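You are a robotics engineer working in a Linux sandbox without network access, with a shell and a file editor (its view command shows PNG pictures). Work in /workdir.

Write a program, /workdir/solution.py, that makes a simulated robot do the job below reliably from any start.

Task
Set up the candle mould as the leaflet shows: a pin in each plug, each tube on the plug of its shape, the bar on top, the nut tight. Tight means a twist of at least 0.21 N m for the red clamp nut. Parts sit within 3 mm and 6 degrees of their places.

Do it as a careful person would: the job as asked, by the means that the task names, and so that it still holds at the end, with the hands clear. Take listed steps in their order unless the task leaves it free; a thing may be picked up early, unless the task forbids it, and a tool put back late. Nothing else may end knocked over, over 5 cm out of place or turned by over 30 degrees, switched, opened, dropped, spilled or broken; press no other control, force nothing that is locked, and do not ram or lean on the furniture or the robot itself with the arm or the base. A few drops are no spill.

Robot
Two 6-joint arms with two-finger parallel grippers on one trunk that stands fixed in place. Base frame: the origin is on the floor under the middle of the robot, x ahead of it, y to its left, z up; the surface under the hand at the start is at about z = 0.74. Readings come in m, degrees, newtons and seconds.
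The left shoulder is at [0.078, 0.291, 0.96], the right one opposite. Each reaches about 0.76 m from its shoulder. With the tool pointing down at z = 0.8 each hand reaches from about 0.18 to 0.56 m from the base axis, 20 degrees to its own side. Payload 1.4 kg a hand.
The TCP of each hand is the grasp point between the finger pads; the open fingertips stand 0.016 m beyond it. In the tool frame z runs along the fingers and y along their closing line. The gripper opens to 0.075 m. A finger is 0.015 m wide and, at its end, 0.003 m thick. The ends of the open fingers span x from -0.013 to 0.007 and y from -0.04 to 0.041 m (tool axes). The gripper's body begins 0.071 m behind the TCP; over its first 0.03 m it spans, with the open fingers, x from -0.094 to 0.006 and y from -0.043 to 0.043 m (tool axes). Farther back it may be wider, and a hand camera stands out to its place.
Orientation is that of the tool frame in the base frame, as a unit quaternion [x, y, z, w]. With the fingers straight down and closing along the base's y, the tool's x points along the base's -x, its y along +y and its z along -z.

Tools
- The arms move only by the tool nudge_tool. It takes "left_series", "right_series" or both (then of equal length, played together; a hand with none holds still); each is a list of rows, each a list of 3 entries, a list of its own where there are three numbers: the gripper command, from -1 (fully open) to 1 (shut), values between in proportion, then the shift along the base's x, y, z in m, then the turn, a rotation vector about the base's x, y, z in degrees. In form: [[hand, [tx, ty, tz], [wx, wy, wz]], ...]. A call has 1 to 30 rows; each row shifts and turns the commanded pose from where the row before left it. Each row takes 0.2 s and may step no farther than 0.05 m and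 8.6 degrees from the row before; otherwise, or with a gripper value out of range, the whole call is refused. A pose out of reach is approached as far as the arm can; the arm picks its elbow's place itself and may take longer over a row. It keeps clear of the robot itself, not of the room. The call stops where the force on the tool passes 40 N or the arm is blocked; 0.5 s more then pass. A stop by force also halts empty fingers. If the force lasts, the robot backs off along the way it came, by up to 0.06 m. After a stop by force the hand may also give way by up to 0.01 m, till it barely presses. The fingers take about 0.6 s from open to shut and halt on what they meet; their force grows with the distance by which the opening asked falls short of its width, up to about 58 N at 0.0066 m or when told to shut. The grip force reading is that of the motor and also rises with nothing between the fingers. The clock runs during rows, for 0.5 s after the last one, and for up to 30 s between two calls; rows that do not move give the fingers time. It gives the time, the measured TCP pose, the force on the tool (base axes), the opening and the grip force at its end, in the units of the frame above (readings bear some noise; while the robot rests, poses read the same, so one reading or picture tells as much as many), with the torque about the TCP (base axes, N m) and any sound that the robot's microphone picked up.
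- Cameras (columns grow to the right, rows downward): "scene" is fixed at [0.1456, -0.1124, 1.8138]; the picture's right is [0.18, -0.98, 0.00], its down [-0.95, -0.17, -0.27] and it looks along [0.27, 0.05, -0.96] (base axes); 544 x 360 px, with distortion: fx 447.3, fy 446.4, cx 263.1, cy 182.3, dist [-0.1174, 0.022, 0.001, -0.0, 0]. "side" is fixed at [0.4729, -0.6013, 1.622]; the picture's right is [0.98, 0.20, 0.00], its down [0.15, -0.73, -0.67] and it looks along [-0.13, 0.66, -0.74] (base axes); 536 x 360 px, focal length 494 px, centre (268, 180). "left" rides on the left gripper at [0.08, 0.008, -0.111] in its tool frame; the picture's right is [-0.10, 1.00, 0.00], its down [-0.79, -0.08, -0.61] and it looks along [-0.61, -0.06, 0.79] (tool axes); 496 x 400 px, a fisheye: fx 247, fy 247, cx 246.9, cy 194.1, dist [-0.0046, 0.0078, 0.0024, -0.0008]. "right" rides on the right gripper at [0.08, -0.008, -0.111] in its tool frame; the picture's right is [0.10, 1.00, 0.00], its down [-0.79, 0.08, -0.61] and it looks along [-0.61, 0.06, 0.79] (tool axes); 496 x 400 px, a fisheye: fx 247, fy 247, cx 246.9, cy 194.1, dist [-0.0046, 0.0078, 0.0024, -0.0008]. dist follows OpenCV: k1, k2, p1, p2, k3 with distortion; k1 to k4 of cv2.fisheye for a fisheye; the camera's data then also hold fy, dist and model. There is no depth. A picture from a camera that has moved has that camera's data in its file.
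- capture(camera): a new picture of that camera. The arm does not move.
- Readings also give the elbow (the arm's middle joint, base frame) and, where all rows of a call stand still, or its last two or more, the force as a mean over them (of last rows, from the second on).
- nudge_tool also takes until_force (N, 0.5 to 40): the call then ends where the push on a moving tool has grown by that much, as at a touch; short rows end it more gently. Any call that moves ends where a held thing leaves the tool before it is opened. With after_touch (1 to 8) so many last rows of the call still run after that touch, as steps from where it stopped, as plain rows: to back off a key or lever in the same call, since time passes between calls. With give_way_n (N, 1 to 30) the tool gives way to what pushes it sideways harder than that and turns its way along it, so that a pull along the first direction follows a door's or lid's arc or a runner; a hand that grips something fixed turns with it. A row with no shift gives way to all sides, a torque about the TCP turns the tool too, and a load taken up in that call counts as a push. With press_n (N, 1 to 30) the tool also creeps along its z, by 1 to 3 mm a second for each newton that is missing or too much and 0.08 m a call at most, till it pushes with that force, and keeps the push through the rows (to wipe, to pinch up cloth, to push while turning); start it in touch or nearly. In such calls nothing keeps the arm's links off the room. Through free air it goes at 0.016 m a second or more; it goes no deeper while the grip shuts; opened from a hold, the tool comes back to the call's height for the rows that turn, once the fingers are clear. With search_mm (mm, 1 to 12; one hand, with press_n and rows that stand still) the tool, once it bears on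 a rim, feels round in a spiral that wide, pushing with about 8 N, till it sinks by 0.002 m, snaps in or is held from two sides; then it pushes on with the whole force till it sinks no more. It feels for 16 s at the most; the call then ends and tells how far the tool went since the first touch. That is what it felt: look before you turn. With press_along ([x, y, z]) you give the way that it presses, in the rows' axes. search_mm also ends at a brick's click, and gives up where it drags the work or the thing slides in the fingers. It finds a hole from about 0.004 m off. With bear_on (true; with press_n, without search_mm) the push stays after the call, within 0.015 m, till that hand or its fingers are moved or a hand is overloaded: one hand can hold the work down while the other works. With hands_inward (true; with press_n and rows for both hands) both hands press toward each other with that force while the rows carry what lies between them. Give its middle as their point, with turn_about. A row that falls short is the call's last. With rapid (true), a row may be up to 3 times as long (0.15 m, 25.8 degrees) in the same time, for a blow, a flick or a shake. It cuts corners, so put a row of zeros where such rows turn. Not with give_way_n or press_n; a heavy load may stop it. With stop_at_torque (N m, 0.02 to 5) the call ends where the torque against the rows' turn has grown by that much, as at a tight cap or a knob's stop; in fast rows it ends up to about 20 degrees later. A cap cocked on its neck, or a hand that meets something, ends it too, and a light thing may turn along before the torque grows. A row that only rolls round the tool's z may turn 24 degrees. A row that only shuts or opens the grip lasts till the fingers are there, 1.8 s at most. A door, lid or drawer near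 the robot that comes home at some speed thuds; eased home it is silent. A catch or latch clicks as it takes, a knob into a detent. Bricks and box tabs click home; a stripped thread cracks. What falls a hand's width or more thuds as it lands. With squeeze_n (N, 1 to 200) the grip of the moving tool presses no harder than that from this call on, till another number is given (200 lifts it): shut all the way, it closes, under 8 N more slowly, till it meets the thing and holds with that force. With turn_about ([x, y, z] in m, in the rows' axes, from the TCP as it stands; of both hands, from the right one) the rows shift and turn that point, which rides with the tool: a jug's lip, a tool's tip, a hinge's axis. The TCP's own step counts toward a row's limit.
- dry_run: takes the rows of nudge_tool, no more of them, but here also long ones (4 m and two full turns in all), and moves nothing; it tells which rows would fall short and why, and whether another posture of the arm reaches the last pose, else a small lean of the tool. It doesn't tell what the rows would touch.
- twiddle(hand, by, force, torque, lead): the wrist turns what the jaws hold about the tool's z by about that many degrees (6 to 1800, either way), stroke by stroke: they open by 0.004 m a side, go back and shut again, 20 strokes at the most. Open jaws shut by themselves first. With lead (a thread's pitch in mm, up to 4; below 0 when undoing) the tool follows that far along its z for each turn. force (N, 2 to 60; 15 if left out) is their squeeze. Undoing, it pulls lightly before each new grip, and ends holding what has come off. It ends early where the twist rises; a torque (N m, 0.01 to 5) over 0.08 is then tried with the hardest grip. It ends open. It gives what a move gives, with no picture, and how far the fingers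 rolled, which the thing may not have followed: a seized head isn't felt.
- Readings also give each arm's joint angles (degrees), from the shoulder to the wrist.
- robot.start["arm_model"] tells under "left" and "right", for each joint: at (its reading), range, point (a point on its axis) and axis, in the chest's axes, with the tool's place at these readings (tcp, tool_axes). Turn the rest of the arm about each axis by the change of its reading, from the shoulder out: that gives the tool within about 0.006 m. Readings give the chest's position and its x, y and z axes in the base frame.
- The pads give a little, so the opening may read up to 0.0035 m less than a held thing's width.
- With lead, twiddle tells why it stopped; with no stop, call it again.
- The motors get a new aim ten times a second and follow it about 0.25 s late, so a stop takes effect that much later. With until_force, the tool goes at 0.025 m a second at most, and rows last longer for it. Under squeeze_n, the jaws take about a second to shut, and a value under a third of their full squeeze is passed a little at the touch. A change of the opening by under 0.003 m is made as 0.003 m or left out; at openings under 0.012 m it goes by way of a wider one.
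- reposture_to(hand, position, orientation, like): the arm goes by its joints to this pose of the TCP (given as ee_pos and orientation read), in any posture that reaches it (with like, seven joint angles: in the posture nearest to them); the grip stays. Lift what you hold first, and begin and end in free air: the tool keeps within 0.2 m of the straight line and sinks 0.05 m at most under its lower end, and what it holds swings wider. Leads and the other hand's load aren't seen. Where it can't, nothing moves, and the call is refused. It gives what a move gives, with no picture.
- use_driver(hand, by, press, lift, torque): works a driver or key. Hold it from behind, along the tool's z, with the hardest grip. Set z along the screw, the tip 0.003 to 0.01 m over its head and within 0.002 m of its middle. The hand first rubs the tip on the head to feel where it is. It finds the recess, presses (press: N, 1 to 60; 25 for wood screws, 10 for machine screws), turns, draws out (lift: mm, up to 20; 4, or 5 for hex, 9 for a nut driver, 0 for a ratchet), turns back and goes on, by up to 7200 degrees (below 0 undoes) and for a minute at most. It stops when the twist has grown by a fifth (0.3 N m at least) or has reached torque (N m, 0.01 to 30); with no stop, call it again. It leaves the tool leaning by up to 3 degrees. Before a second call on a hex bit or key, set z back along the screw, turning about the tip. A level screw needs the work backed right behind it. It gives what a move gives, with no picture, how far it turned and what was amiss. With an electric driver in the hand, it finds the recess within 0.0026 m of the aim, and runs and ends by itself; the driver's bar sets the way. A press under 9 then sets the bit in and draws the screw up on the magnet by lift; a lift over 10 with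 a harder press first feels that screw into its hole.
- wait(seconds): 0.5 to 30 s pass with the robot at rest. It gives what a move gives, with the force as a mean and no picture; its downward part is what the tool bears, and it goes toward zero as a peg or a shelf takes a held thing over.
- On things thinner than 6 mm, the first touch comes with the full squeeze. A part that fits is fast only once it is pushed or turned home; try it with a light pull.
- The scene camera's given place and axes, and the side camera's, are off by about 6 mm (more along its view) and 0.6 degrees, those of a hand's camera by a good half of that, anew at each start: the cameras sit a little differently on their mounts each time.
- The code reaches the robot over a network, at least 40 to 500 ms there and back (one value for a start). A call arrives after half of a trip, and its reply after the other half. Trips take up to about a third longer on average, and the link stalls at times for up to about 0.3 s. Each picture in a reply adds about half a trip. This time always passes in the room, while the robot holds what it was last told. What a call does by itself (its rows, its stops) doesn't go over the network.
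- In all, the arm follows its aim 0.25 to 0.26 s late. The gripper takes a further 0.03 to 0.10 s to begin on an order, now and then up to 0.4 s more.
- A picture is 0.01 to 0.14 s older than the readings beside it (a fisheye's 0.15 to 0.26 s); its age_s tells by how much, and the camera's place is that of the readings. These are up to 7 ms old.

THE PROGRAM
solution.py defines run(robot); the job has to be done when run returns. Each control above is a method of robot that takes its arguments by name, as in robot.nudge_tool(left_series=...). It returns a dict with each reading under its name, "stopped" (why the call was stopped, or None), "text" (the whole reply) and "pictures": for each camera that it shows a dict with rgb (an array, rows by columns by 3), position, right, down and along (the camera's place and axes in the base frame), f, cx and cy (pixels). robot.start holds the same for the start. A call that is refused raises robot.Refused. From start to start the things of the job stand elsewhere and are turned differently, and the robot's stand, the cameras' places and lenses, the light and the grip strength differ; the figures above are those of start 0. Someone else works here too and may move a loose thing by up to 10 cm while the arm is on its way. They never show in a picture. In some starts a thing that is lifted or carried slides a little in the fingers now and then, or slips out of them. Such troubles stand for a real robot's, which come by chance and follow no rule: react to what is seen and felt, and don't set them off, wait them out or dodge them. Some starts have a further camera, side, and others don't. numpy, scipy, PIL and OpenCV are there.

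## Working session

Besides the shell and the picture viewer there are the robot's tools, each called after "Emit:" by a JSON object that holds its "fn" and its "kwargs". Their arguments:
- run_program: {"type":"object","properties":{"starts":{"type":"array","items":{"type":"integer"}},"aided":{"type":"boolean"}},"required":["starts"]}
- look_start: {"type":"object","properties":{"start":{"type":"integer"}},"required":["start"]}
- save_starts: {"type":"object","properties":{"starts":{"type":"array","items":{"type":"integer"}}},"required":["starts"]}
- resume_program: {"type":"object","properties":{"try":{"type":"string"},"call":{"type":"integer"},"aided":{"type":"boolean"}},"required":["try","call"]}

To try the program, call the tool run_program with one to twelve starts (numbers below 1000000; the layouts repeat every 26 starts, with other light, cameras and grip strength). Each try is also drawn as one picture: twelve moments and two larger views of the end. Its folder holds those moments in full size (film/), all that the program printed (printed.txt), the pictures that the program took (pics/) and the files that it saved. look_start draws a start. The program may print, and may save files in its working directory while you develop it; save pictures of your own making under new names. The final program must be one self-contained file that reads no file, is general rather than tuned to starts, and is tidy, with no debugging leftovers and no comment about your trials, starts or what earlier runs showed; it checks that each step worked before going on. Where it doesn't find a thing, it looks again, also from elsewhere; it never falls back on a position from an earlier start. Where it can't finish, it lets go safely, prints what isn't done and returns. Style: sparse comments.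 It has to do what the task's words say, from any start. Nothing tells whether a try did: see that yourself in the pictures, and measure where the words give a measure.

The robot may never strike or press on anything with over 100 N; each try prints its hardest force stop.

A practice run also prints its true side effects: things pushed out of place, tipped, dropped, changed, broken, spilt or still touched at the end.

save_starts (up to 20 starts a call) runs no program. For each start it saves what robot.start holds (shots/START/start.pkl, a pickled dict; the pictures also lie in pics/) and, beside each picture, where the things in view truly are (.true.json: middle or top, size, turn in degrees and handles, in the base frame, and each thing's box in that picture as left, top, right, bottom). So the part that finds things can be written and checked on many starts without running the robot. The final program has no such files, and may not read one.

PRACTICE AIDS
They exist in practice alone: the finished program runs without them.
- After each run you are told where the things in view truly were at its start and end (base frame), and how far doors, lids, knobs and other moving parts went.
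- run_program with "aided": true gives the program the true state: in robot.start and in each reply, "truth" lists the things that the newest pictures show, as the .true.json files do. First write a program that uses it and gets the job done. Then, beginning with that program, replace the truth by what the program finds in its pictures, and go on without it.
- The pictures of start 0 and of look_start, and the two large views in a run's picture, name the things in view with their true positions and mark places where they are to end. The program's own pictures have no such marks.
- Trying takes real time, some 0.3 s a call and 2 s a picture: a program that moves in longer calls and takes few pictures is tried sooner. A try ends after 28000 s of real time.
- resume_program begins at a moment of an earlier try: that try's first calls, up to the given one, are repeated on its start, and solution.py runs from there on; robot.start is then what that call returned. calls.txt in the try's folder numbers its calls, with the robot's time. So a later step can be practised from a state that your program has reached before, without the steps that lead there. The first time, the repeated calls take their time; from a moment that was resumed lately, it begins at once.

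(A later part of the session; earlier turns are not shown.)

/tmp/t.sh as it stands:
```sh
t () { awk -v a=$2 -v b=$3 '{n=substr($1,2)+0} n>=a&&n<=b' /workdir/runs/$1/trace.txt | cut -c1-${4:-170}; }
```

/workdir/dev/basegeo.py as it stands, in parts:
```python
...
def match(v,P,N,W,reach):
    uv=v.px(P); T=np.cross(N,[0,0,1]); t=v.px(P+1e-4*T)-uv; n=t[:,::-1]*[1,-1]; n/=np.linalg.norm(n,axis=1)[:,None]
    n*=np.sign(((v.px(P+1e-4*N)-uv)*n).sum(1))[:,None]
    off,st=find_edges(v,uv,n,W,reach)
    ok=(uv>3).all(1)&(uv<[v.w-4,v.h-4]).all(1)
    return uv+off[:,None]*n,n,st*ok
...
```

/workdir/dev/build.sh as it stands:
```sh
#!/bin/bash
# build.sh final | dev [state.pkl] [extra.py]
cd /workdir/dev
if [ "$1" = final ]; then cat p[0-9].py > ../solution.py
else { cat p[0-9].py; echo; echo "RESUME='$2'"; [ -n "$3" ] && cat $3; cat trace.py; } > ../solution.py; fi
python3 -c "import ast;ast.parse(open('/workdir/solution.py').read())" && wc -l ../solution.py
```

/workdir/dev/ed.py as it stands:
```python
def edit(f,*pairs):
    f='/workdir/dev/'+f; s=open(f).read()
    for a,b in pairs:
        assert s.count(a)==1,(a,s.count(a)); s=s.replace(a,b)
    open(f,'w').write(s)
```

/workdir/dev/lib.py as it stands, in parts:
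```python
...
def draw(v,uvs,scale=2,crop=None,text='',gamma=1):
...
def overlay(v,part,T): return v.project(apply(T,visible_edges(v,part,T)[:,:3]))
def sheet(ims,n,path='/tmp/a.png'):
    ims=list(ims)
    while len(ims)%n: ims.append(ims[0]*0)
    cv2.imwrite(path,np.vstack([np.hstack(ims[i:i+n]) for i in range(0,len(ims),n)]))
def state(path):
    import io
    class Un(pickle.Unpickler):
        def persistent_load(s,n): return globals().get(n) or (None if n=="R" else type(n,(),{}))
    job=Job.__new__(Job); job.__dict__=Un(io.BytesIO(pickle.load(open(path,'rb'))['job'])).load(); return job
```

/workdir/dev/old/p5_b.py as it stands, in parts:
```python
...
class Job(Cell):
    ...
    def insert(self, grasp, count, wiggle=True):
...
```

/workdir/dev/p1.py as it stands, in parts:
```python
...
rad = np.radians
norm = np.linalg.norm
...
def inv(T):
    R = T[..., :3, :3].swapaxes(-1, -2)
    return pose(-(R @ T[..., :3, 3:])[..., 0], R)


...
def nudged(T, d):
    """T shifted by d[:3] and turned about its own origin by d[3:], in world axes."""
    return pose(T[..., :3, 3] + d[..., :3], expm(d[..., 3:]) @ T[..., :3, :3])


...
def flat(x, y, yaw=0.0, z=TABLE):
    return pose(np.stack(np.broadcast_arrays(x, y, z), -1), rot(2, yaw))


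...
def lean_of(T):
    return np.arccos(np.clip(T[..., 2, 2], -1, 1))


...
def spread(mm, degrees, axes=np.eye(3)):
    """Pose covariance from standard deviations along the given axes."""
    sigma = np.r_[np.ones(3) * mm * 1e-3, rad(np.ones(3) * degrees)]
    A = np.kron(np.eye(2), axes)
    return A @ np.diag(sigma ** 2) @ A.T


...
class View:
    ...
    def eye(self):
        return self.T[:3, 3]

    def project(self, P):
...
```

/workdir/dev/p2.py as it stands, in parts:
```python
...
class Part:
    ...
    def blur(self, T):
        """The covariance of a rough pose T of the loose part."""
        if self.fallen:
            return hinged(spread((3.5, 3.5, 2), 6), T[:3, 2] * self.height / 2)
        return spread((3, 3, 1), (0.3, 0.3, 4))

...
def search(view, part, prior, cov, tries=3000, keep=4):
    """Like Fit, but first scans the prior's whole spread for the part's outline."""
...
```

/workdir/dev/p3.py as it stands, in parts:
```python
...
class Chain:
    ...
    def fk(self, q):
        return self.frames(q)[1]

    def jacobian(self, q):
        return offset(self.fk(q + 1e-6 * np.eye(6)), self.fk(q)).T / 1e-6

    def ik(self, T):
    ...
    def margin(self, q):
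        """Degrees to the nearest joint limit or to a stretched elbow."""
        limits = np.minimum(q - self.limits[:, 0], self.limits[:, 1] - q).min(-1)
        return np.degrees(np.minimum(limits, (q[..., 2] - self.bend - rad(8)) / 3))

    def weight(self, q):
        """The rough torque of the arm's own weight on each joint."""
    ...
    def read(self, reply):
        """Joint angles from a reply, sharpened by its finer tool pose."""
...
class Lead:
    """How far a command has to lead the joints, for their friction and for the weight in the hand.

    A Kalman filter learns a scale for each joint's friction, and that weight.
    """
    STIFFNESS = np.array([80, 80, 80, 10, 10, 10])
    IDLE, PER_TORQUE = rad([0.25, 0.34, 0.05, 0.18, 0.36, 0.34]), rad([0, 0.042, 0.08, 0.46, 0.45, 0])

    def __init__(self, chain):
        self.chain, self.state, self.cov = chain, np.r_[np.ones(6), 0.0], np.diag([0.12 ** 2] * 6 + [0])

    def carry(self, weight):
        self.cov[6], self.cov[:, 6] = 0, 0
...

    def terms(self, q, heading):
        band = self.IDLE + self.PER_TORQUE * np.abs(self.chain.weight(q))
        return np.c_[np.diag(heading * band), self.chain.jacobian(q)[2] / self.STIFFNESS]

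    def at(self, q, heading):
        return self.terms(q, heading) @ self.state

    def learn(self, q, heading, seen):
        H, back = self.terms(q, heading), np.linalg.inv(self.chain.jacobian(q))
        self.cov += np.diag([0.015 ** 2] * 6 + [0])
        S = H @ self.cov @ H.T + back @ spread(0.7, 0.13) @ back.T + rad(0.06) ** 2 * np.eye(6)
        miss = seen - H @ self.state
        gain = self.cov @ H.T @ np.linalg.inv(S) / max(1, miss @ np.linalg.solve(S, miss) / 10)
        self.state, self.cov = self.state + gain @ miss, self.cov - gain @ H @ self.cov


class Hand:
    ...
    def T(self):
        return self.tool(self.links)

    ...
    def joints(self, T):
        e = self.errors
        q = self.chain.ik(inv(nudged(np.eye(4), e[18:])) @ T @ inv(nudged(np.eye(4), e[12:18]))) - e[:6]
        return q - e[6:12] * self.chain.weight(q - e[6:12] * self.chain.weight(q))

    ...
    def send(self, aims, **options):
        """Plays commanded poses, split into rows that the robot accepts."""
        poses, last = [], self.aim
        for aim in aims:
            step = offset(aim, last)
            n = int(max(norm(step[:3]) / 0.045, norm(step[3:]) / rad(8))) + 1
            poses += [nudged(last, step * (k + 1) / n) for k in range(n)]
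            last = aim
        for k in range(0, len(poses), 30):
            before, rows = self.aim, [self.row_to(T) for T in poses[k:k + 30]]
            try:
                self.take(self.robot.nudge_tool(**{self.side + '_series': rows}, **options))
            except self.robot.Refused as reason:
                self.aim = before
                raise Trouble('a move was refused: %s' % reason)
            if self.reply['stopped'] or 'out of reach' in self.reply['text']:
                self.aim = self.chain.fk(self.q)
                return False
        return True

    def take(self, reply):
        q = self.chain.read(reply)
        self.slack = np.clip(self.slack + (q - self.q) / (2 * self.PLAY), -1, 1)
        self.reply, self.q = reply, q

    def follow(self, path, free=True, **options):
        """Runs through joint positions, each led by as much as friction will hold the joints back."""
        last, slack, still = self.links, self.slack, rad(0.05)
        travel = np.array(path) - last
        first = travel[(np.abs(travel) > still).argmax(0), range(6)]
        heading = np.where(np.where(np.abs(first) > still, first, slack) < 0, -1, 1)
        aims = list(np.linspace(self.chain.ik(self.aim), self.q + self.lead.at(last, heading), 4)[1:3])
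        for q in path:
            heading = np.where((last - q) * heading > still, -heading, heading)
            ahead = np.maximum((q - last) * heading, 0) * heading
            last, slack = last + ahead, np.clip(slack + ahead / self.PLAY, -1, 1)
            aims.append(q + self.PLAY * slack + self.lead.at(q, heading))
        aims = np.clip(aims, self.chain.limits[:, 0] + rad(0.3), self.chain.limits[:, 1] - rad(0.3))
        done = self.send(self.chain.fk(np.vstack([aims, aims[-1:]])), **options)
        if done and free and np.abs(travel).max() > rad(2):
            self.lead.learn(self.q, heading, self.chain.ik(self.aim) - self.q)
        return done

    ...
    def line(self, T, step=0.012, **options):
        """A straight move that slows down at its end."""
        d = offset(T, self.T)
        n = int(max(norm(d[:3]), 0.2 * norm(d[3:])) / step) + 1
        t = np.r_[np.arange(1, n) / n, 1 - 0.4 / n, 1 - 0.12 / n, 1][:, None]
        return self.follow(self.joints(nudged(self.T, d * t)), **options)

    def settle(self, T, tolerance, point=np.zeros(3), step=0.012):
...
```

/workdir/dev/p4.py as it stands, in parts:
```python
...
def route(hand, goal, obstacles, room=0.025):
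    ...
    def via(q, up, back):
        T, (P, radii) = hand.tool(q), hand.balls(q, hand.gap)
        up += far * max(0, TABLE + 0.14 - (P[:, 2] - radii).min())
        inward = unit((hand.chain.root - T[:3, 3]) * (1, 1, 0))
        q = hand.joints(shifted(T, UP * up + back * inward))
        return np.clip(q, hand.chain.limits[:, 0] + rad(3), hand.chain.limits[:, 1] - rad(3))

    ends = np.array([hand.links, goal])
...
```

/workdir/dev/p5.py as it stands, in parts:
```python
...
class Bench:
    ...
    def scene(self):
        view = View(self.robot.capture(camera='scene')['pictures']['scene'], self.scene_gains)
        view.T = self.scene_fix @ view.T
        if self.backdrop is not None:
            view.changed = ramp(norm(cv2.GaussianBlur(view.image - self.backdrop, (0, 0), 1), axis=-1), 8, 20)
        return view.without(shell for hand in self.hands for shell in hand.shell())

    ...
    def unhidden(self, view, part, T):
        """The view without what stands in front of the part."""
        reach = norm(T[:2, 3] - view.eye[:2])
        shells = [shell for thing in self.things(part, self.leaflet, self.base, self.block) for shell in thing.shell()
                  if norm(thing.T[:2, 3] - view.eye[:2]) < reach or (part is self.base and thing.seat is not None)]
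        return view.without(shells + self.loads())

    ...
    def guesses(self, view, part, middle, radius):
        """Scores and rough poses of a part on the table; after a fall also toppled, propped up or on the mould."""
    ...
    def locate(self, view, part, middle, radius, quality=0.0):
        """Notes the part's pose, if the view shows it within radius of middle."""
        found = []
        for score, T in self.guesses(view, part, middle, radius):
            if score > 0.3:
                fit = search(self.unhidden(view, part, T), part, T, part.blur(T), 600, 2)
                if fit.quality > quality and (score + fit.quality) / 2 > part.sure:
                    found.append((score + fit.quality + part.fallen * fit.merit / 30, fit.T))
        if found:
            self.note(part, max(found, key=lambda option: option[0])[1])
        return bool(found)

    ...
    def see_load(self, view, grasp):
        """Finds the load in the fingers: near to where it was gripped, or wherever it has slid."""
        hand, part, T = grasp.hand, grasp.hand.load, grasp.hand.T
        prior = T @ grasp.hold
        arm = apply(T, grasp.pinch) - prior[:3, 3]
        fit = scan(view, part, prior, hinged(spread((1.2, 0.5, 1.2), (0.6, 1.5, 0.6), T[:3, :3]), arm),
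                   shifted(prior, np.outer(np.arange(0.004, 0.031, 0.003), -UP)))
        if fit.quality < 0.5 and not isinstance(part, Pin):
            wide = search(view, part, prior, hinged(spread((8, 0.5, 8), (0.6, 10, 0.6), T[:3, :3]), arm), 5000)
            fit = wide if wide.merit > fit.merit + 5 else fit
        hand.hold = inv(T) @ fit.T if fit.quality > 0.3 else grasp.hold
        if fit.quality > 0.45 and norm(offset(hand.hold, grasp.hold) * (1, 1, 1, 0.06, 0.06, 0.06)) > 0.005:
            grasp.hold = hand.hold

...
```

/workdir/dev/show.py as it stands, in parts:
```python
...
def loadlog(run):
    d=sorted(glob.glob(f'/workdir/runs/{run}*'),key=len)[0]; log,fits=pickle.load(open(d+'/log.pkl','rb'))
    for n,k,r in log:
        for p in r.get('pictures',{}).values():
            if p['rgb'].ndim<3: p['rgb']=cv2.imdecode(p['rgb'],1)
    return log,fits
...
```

View /tmp/a.png

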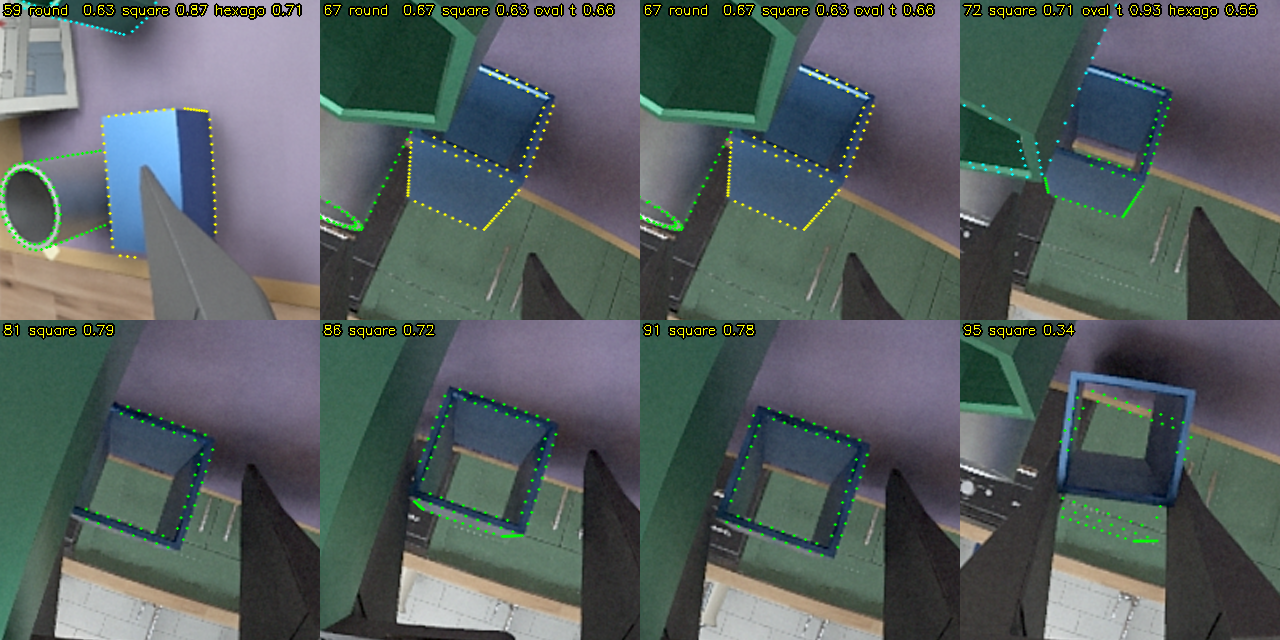

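```bash
cd /workdir/dev; cat > /tmp/e5.py <<'EOF'
import sys; sys.path.insert(0,'/workdir/dev')
from ed import edit
edit('p3.py',
("""    A Kalman filter learns a scale for each joint's friction, and that weight.
""","""    A Kalman filter learns a scale for each joint's friction, that weight, and where a stop has left the command.
"""),
("""        self.chain, self.state, self.cov = chain, np.r_[np.ones(6), 0.0], np.diag([0.12 ** 2] * 6 + [0])
""","""        self.chain, self.state, self.cov = chain, np.r_[np.ones(6), 0.0], np.diag([0.12 ** 2] * 6 + [0] * 7)
"""),
("""    def terms(self, q, heading):
""","""    def interrupt(self):
        self.cov[7:, 7:] += spread(10, 2)

    def terms(self, q, heading):
"""),
("""        H, back = self.terms(q, heading), np.linalg.inv(self.chain.jacobian(q))
        self.cov += np.diag([0.015 ** 2] * 6 + [0])
        S = H @ self.cov @ H.T + back @ spread(0.7, 0.13) @ back.T + rad(0.06) ** 2 * np.eye(6)
        miss = seen - H @ self.state
        gain = self.cov @ H.T @ np.linalg.inv(S) / max(1, miss @ np.linalg.solve(S, miss) / 10)
        self.state, self.cov = self.state + gain @ miss, self.cov - gain @ H @ self.cov
""","""        \"\"\"Takes in the lead seen after a move, and returns by how much the commanded pose was mistaken.\"\"\"
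        back = np.linalg.inv(self.chain.jacobian(q))
        H, miss = np.c_[self.terms(q, heading), back], seen - self.at(q, heading)
        self.cov[:6, :6] += 0.015 ** 2 * np.eye(6)
        S = H @ self.cov @ H.T + back @ spread(0.7, 0.13) @ back.T + rad(0.06) ** 2 * np.eye(6)
        gain = self.cov @ H.T @ np.linalg.inv(S) / max(1, miss @ np.linalg.solve(S, miss) / 10)
        self.state, self.cov = self.state + gain[:7] @ miss, self.cov - gain @ H @ self.cov
        return gain[7:] @ miss
"""),
("""                self.aim = self.chain.fk(self.q)
                return False
""","""                self.aim = self.chain.fk(self.q)
                self.lead.interrupt()
                return False
"""),
("""        if done and free and np.abs(travel).max() > rad(2):
            self.lead.learn(self.q, heading, self.chain.ik(self.aim) - self.q)
""","""        if done and free and np.abs(travel).max() > rad(2) and self.chain.margin(self.q) > 1:
            self.aim = nudged(self.aim, -self.lead.learn(self.q, heading, self.chain.ik(self.aim) - self.q))
"""),
("""        \"\"\"A straight move that slows down at its end.\"\"\"
""","""        \"\"\"A straight move that slows down at its end, or ends where the arm's reach does.\"\"\"
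"""),
("""        return self.follow(self.joints(nudged(self.T, d * t)), **options)
""","""        path = self.joints(nudged(self.T, d * t))
        reached = np.cumprod(self.chain.margin(path) > min(0.7, self.chain.margin(self.links) - 0.2)).sum()
        return reached > 0 and self.follow(path[:reached], **options)
"""))
edit('p4.py',
("""        return np.clip(q, hand.chain.limits[:, 0] + rad(3), hand.chain.limits[:, 1] - rad(3))
""","""        q += max(0, hand.chain.bend + rad(16) - q[2]) * np.array([0, -0.5, 1, -0.5, 0, 0])
        return np.clip(q, hand.chain.limits[:, 0] + rad(3), hand.chain.limits[:, 1] - rad(3))
"""))
EOF
python3 /tmp/e5.py
cd ../runs; python3 - <<'EOF'
import glob,re,collections,numpy as np
Q=collections.defaultdict(list)
for f in glob.glob('024_*/trace.txt')+glob.glob('026_*/trace.txt')+glob.glob('027_*/trace.txt'):
    L=open(f).read().split('\n'); cur={}
    for l in L:
        m=re.match(r'\[(\d+) .*fit (\w+)( tube)? q ([\d.]+)',l)
        if m and m.group(2) not in('base','crown'): cur.setdefault(m.group(1),[]).append((m.group(2),float(m.group(4))))
        m=re.match(r'\[(\d+) .* check .*err \[(.*?)\]',l)
        if m and m.group(1) in cur:
            n=cur[m.group(1)][0][0]; q=max(x[1] for x in cur[m.group(1)]); e=np.linalg.norm(np.array(m.group(2).split(),float))
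            Q[n].append(q)
            if q<.5 or e>9: print(f[:12],m.group(1),n,q,round(e,1))
for n,q in Q.items(): print(n,len(q),np.percentile(q,[1,5,25,50]))
EOF
```

```text
024_start10/ 78 oval 0.45 5.2
024_start4/t 80 square 0.44 1.1
024_start4/t 83 square 0.5 17.2
024_start4/t 371 bar 0.42 1.8
024_start4/t 373 bar 0.39 1.7
024_start4/t 377 bar 0.43 1.9
024_start4/t 388 bar 0.41 1.8
024_start6/t 253 bar 0.38 90.3
024_start6/t 255 bar 0.42 88.6
024_start6/t 258 bar 0.44 87.6
024_start6/t 271 bar 0.41 88.1
024_start6/t 274 bar 0.42 88.2
024_start6/t 288 bar 0.38 88.9
024_start6/t 291 bar 0.36 88.8
024_start6/t 303 bar 0.39 88.3
024_start6/t 306 bar 0.4 88.3
024_start6/t 315 bar 0.42 88.6
024_start6/t 326 bar 0.4 88.3
024_start6/t 329 bar 0.41 88.2
024_start6/t 342 bar 0.4 87.8
024_start6/t 354 bar 0.38 88.3
026_start0/t 213 oval 0.48 18.8
026_start8/t 173 square 0.38 4.5
026_start8/t 175 square 0.29 4.7
026_start13/ 165 square 0.26 4.2
026_start13/ 168 square 0.24 4.9
027_start1/t 95 square 0.34 69.5
027_start1/t 98 square 0.21 26.9
pin 69 [0.568 0.7   0.79  0.83 ]
square 76 [0.2325 0.3275 0.65   0.71  ]
oval 70 [0.4707 0.548  0.65   0.69  ]
round 46 [0.5245 0.5425 0.59   0.63  ]
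hexagonal 38 [0.5337 0.5825 0.7    0.79  ]
bar 125 [0.38 0.4  0.67 0.76]
nut 71 [0.644 0.665 0.715 0.75 ]
```

```bash
cd /workdir/dev; python3 - <<'EOF'
from ed import edit
edit('p5.py',("spread((8, 0.5, 8), (0.6, 10, 0.6), T[:3, :3])","spread((8, 0.5, 8), (0.6, 10 + 10 * part.fallen, 0.6), T[:3, :3])"))
EOF
. /tmp/t.sh; t 027_start7 231 236 120 | grep -v "   line" | head -40; cat rp.py
```

```text
[231 581s]   gap 0.0 -> 0.0 force 44.4
[233 584s]     fit pin block q 0.76 sup 64 [-0.  -0.  -0.1 -0.1  0.1 -0. ]
[233 584s]     fit bar q 0.82 sup 91 [-0.   0.2  0.1 -0.  -0.  -0. ]
[233 584s]     fit nut q 0.31 sup 11 [-1.8 -4.9  0.   0.  -0.   0.2]
[233 584s]     fit nut q 0.89 sup 42 [-0.5 -1.1 -0.1 -0.  -0.   0.1]
[233 584s]     fit hexagonal tube q 0.68 sup 45 [ 0.1 -0.2  0.  -0.  -0.1  0. ]
[235 594s]   travel left [ 1.8  0.7  9.   1.8 -1.2  0.3]
[236 594s]     fit round tube q 0.31 sup 28 [-9.5  4.1 -0.4 -0.1 14.1  3.3]
[236 594s]     fit round tube q 0.27 sup 24 [-4.5 -0.2 -0.3 -4.5  2.4  0.2]
[236 594s]     fit round tube q 0.23 sup 20 [-8.7  7.5 -0.6  1.4  4.6  2.7]
[236 594s]     fit round tube q 0.58 sup 18 [16.   1.7  2.4 -3.3 -1.5 10.2]
[236 594s]     fit round tube q 0.33 sup 30 [-3.3  6.2 -9.5 16.5 -1.8 -0.2]
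[236 594s]     fit round tube q 0.60 sup 19 [12.5 -3.1 -3.5  7.6  7.2  4.3]
[236 594s]     fit round tube q 0.34 sup 17 [ 1.4 -0.8  1.1 -0.2 -1.5 -2. ]
[236 594s]     fit round tube q 0.37 sup 33 [ 3.3  1.8 -6.6 12.3  6.7  8.5]
[236 594s]     fit round tube q 0.36 sup 20 [ 0.8 -4.  -1.6  3.9  0.9 -3.4]
[236 594s]     fit round tube q 0.28 sup 15 [ 8.  -6.  -2.2  3.5  3.6 -0.8]
[236 594s]     fit round tube q 0.31 sup 27 [19.7  5.6  0.3  1.5  0.5  9.4]
[236 594s]     fit round tube q 0.40 sup 28 [13.8  4.8  5.5 -7.2 -4.5  8.3]
[236 594s]     fit round tube q 0.16 sup 14 [ 3.9 -3.5  0.9  9.9 13.8 -0.2]
[236 594s]     fit round tube q 0.16 sup 14 [ 2.8 -2.8  0.8  9.4 12.2 -0.2]
[236 594s]     fit round tube q 0.19 sup 17 [ 5.2 -6.6  1.3 -8.   4.3  1.1]
[236 594s]     fit round tube q 0.22 sup 20 [  4.5 -12.1   0.6   6.9   7.4  -5.1]
[236 594s]     fit round tube q 0.08 sup 7 [  2.2 -12.    0.5  -0.6   0.2  -0.3]
[236 594s]     fit round tube q 0.15 sup 13 [ 1.6 -2.5 -0.   0.4  0.9 -0.4]
[236 594s]     fit round tube q 0.16 sup 15 [ 4.4 -2.6  0.2  3.9 15.4  5. ]
[236 594s]     fit round tube q 0.16 sup 15 [ 4.9 -4.1  2.   3.3  8.4  1.6]
[236 594s]     fit round tube q 0.29 sup 25 [ 4.7  3.4 -0.3  3.7 -2.7  0.7]
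[236 594s]     fit round tube q 0.28 sup 24 [ 3.5  4.  -0.1 -1.  -6.3  0.6]
[236 594s]     fit round tube q 0.34 sup 31 [-6.9  8.3  1.3  1.7  5.8 -0.8]
[236 594s]     fit round tube q 0.31 sup 28 [ 13.   -9.7  -1.4  -0.6 -13.1   6.4]
[236 594s]     fit round tube q 0.33 sup 29 [11.8 -3.6  0.4  0.8 -6.5  3. ]
[236 594s]     fit round tube q 0.41 sup 37 [ 4.2  9.2  0.4  3.8 -0.5  0.6]
[236 594s]     fit round tube q 0.30 sup 27 [13.1  0.2  0.9  0.7 -7.4 -3.7]
[236 594s]     fit round tube q 0.31 sup 28 [-11.2   0.6  -0.2   0.    1.3   1.5]
[236 594s]     fit round tube q 0.00 sup 0 [0. 0. 0. 0. 0. 0.]
[236 594s]     fit round tube q 0.29 sup 26 [-11.3 -16.3   1.1 -13.7  -1.2   5.5]
[236 594s]     fit round tube q 0.32 sup 29 [-14.3   3.2  -0.5  -2.2  18.1   1.2]
[236 594s]     fit round tube q 0.59 sup 19 [15.8  2.8  2.5 -3.6 -1.2 10.4]
[236 594s]     fit round tube q 0.33 sup 30 [-2.   7.2 -9.4 16.3 -2.5  1. ]
"""replay: hand views with the hand's estimated pose and the truth"""
from show import *
import re
def replay(run,step,upto=None,off=0):
    d=sorted(glob.glob(f'/workdir/runs/{run}*'),key=len)[0]; log,_=pickle.load(open(d+'/log.pkl','rb'))
    job=state(f'{d}/state{step}.pkl'); n0=pickle.load(open(f'{d}/state{step}.pkl','rb'))['n']
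    n1=pickle.load(open(f'{d}/state{upto}.pkl','rb'))['n'] if upto and os.path.exists(f'{d}/state{upto}.pkl') else len(log)+off-1
    known={}
    for c in range(n0+1,n1+1):
        n,k,r=log[c-off]
        for t in r.get('truth',[]): known[t['name']]=t
        if n=='nudge_tool':
            for h in job.hands:
                if h.side+'_series' in k: h.take(r)
        if n=='capture' and k['camera']!='scene':
            h=[h for h in job.hands if h.side==k['camera']][0]; p=dict(r['pictures'][h.side]); p['rgb']=cv2.imdecode(p['rgb'],1)
            class Rb:
                def capture(s,camera): return dict(pictures={camera:p})
            h.robot=Rb(); yield c,job,h,h.look(),dict(known,all=r.get('truth',[]))
def truerel(job,known,name):
    """true pose of a thing's middle in the mould's frame"""
    b=known['candle mould base']; y=rad(b['yaw']); y+=np.pi*(np.cos(y-yaw_of(job.base.T))<0)
    t=[t for k,t in known.items() if name in k][0]
    return inv(flat(*b['centre'][:2],y))@flat(*t['centre'][:2],rad(t['yaw']),t['centre'][2]),t['tilt']
```

```bash
cd /workdir/dev; cat > g2.py <<'EOF'
from show import *
log,_=loadlog('027_start7'); job=state('/workdir/runs/027_start7/state3.pkl'); 
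for h in job.hands: h.take([r for n,k,r in log[:236] if n=='nudge_tool'][-1])
p=log[236][2]['pictures']['scene']
class Rb:
    def capture(s,camera): return dict(pictures={camera:p})
job.robot=Rb(); v=job.scene(); part=job.tubes[0]; part.fallen=True; job.nut.T=flat(.535,-.012)
job.ends=(); mid=np.array([.564,.079]); ims=[]
b=[x for _,_,r in log for x in r.get('truth',[]) if 'mould base' in x['name']][0]; off=np.r_[job.base.T[:2,3]-b['centre'][:2],0]
for score,T in job.guesses(v,part,mid,.16):
    f=search(job.unhidden(v,part,T),part,T,part.blur(T),600,2); m=part.at(f.T).middle
    print('%.2f q %.2f m %.0f'%(score,f.quality,f.merit),(part.at(T).middle-off).round(3),(m-off).round(3),'%.0f'%np.degrees(lean_of(f.T)))
    if norm(m-off-(.591,.006,.763))<.02: ims.append(draw(v,[(overlay(v,part,T),(0,0,255)),(overlay(v,part,f.T),(0,255,0))],5,(*v.project(m),60,60)))
ims.append(draw(v,[],5,(*v.project(np.array([.591,.006,.763])),60,60)))
sheet(ims,4)
EOF
python3 g2.py
```

```text
0.38 q 0.30 m -14 [0.612 0.223 0.775] [0.611 0.228 0.774] 14
0.37 q 0.28 m -15 [0.585 0.06  0.775] [0.582 0.061 0.775] 7
0.36 q 0.22 m -21 [0.55  0.018 0.775] [0.545 0.022 0.774] 5
0.60 q 0.58 m 3 [0.59  0.004 0.763] [0.599 0.005 0.763] 94
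0.60 q 0.34 m -11 [0.59  0.004 0.777] [0.585 0.004 0.776] 43
0.60 q 0.51 m 1 [0.59  0.004 0.777] [0.597 0.004 0.778] 104
0.52 q 0.33 m -6 [0.63  0.026 0.763] [0.631 0.026 0.763] 90
0.52 q 0.37 m -8 [0.63  0.026 0.777] [0.633 0.02  0.777] 48
0.52 q 0.37 m -5 [0.63  0.026 0.777] [0.632 0.025 0.778] 116
0.49 q 0.42 m -1 [0.638 0.002 0.763] [0.637 0.001 0.763] 91
0.49 q 0.44 m -2 [0.638 0.002 0.777] [ 0.636 -0.002  0.776] 52
0.49 q 0.32 m -11 [0.638 0.002 0.777] [ 0.635 -0.     0.777] 129
```

View /tmp/a.png

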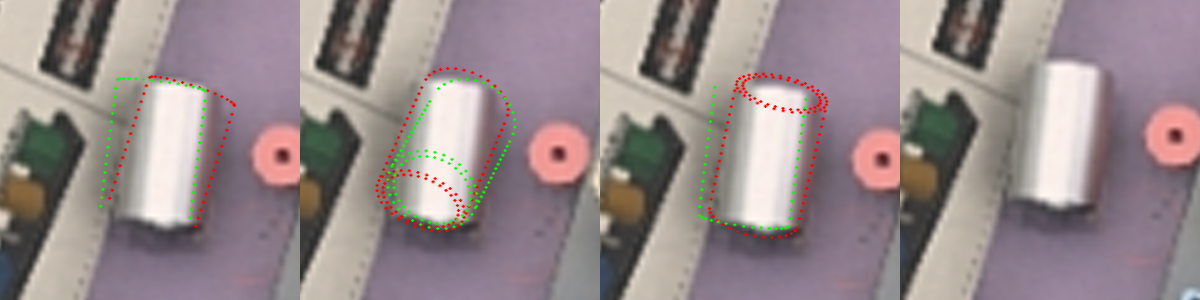

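```bash
cd /workdir/dev; python3 - <<'EOF'
from ed import edit
edit('p5.py',("""        found = []
        for score, T in self.guesses""","""        found, sure = [], part.sure - 0.07 * (part.fallen and not view.fisheye)
        for score, T in self.guesses"""),("(score + fit.quality) / 2 > part.sure:\n                    found","(score + fit.quality) / 2 > sure:\n                    found"))
EOF
./build.sh dev
```

```text
2037 ../solution.py
```

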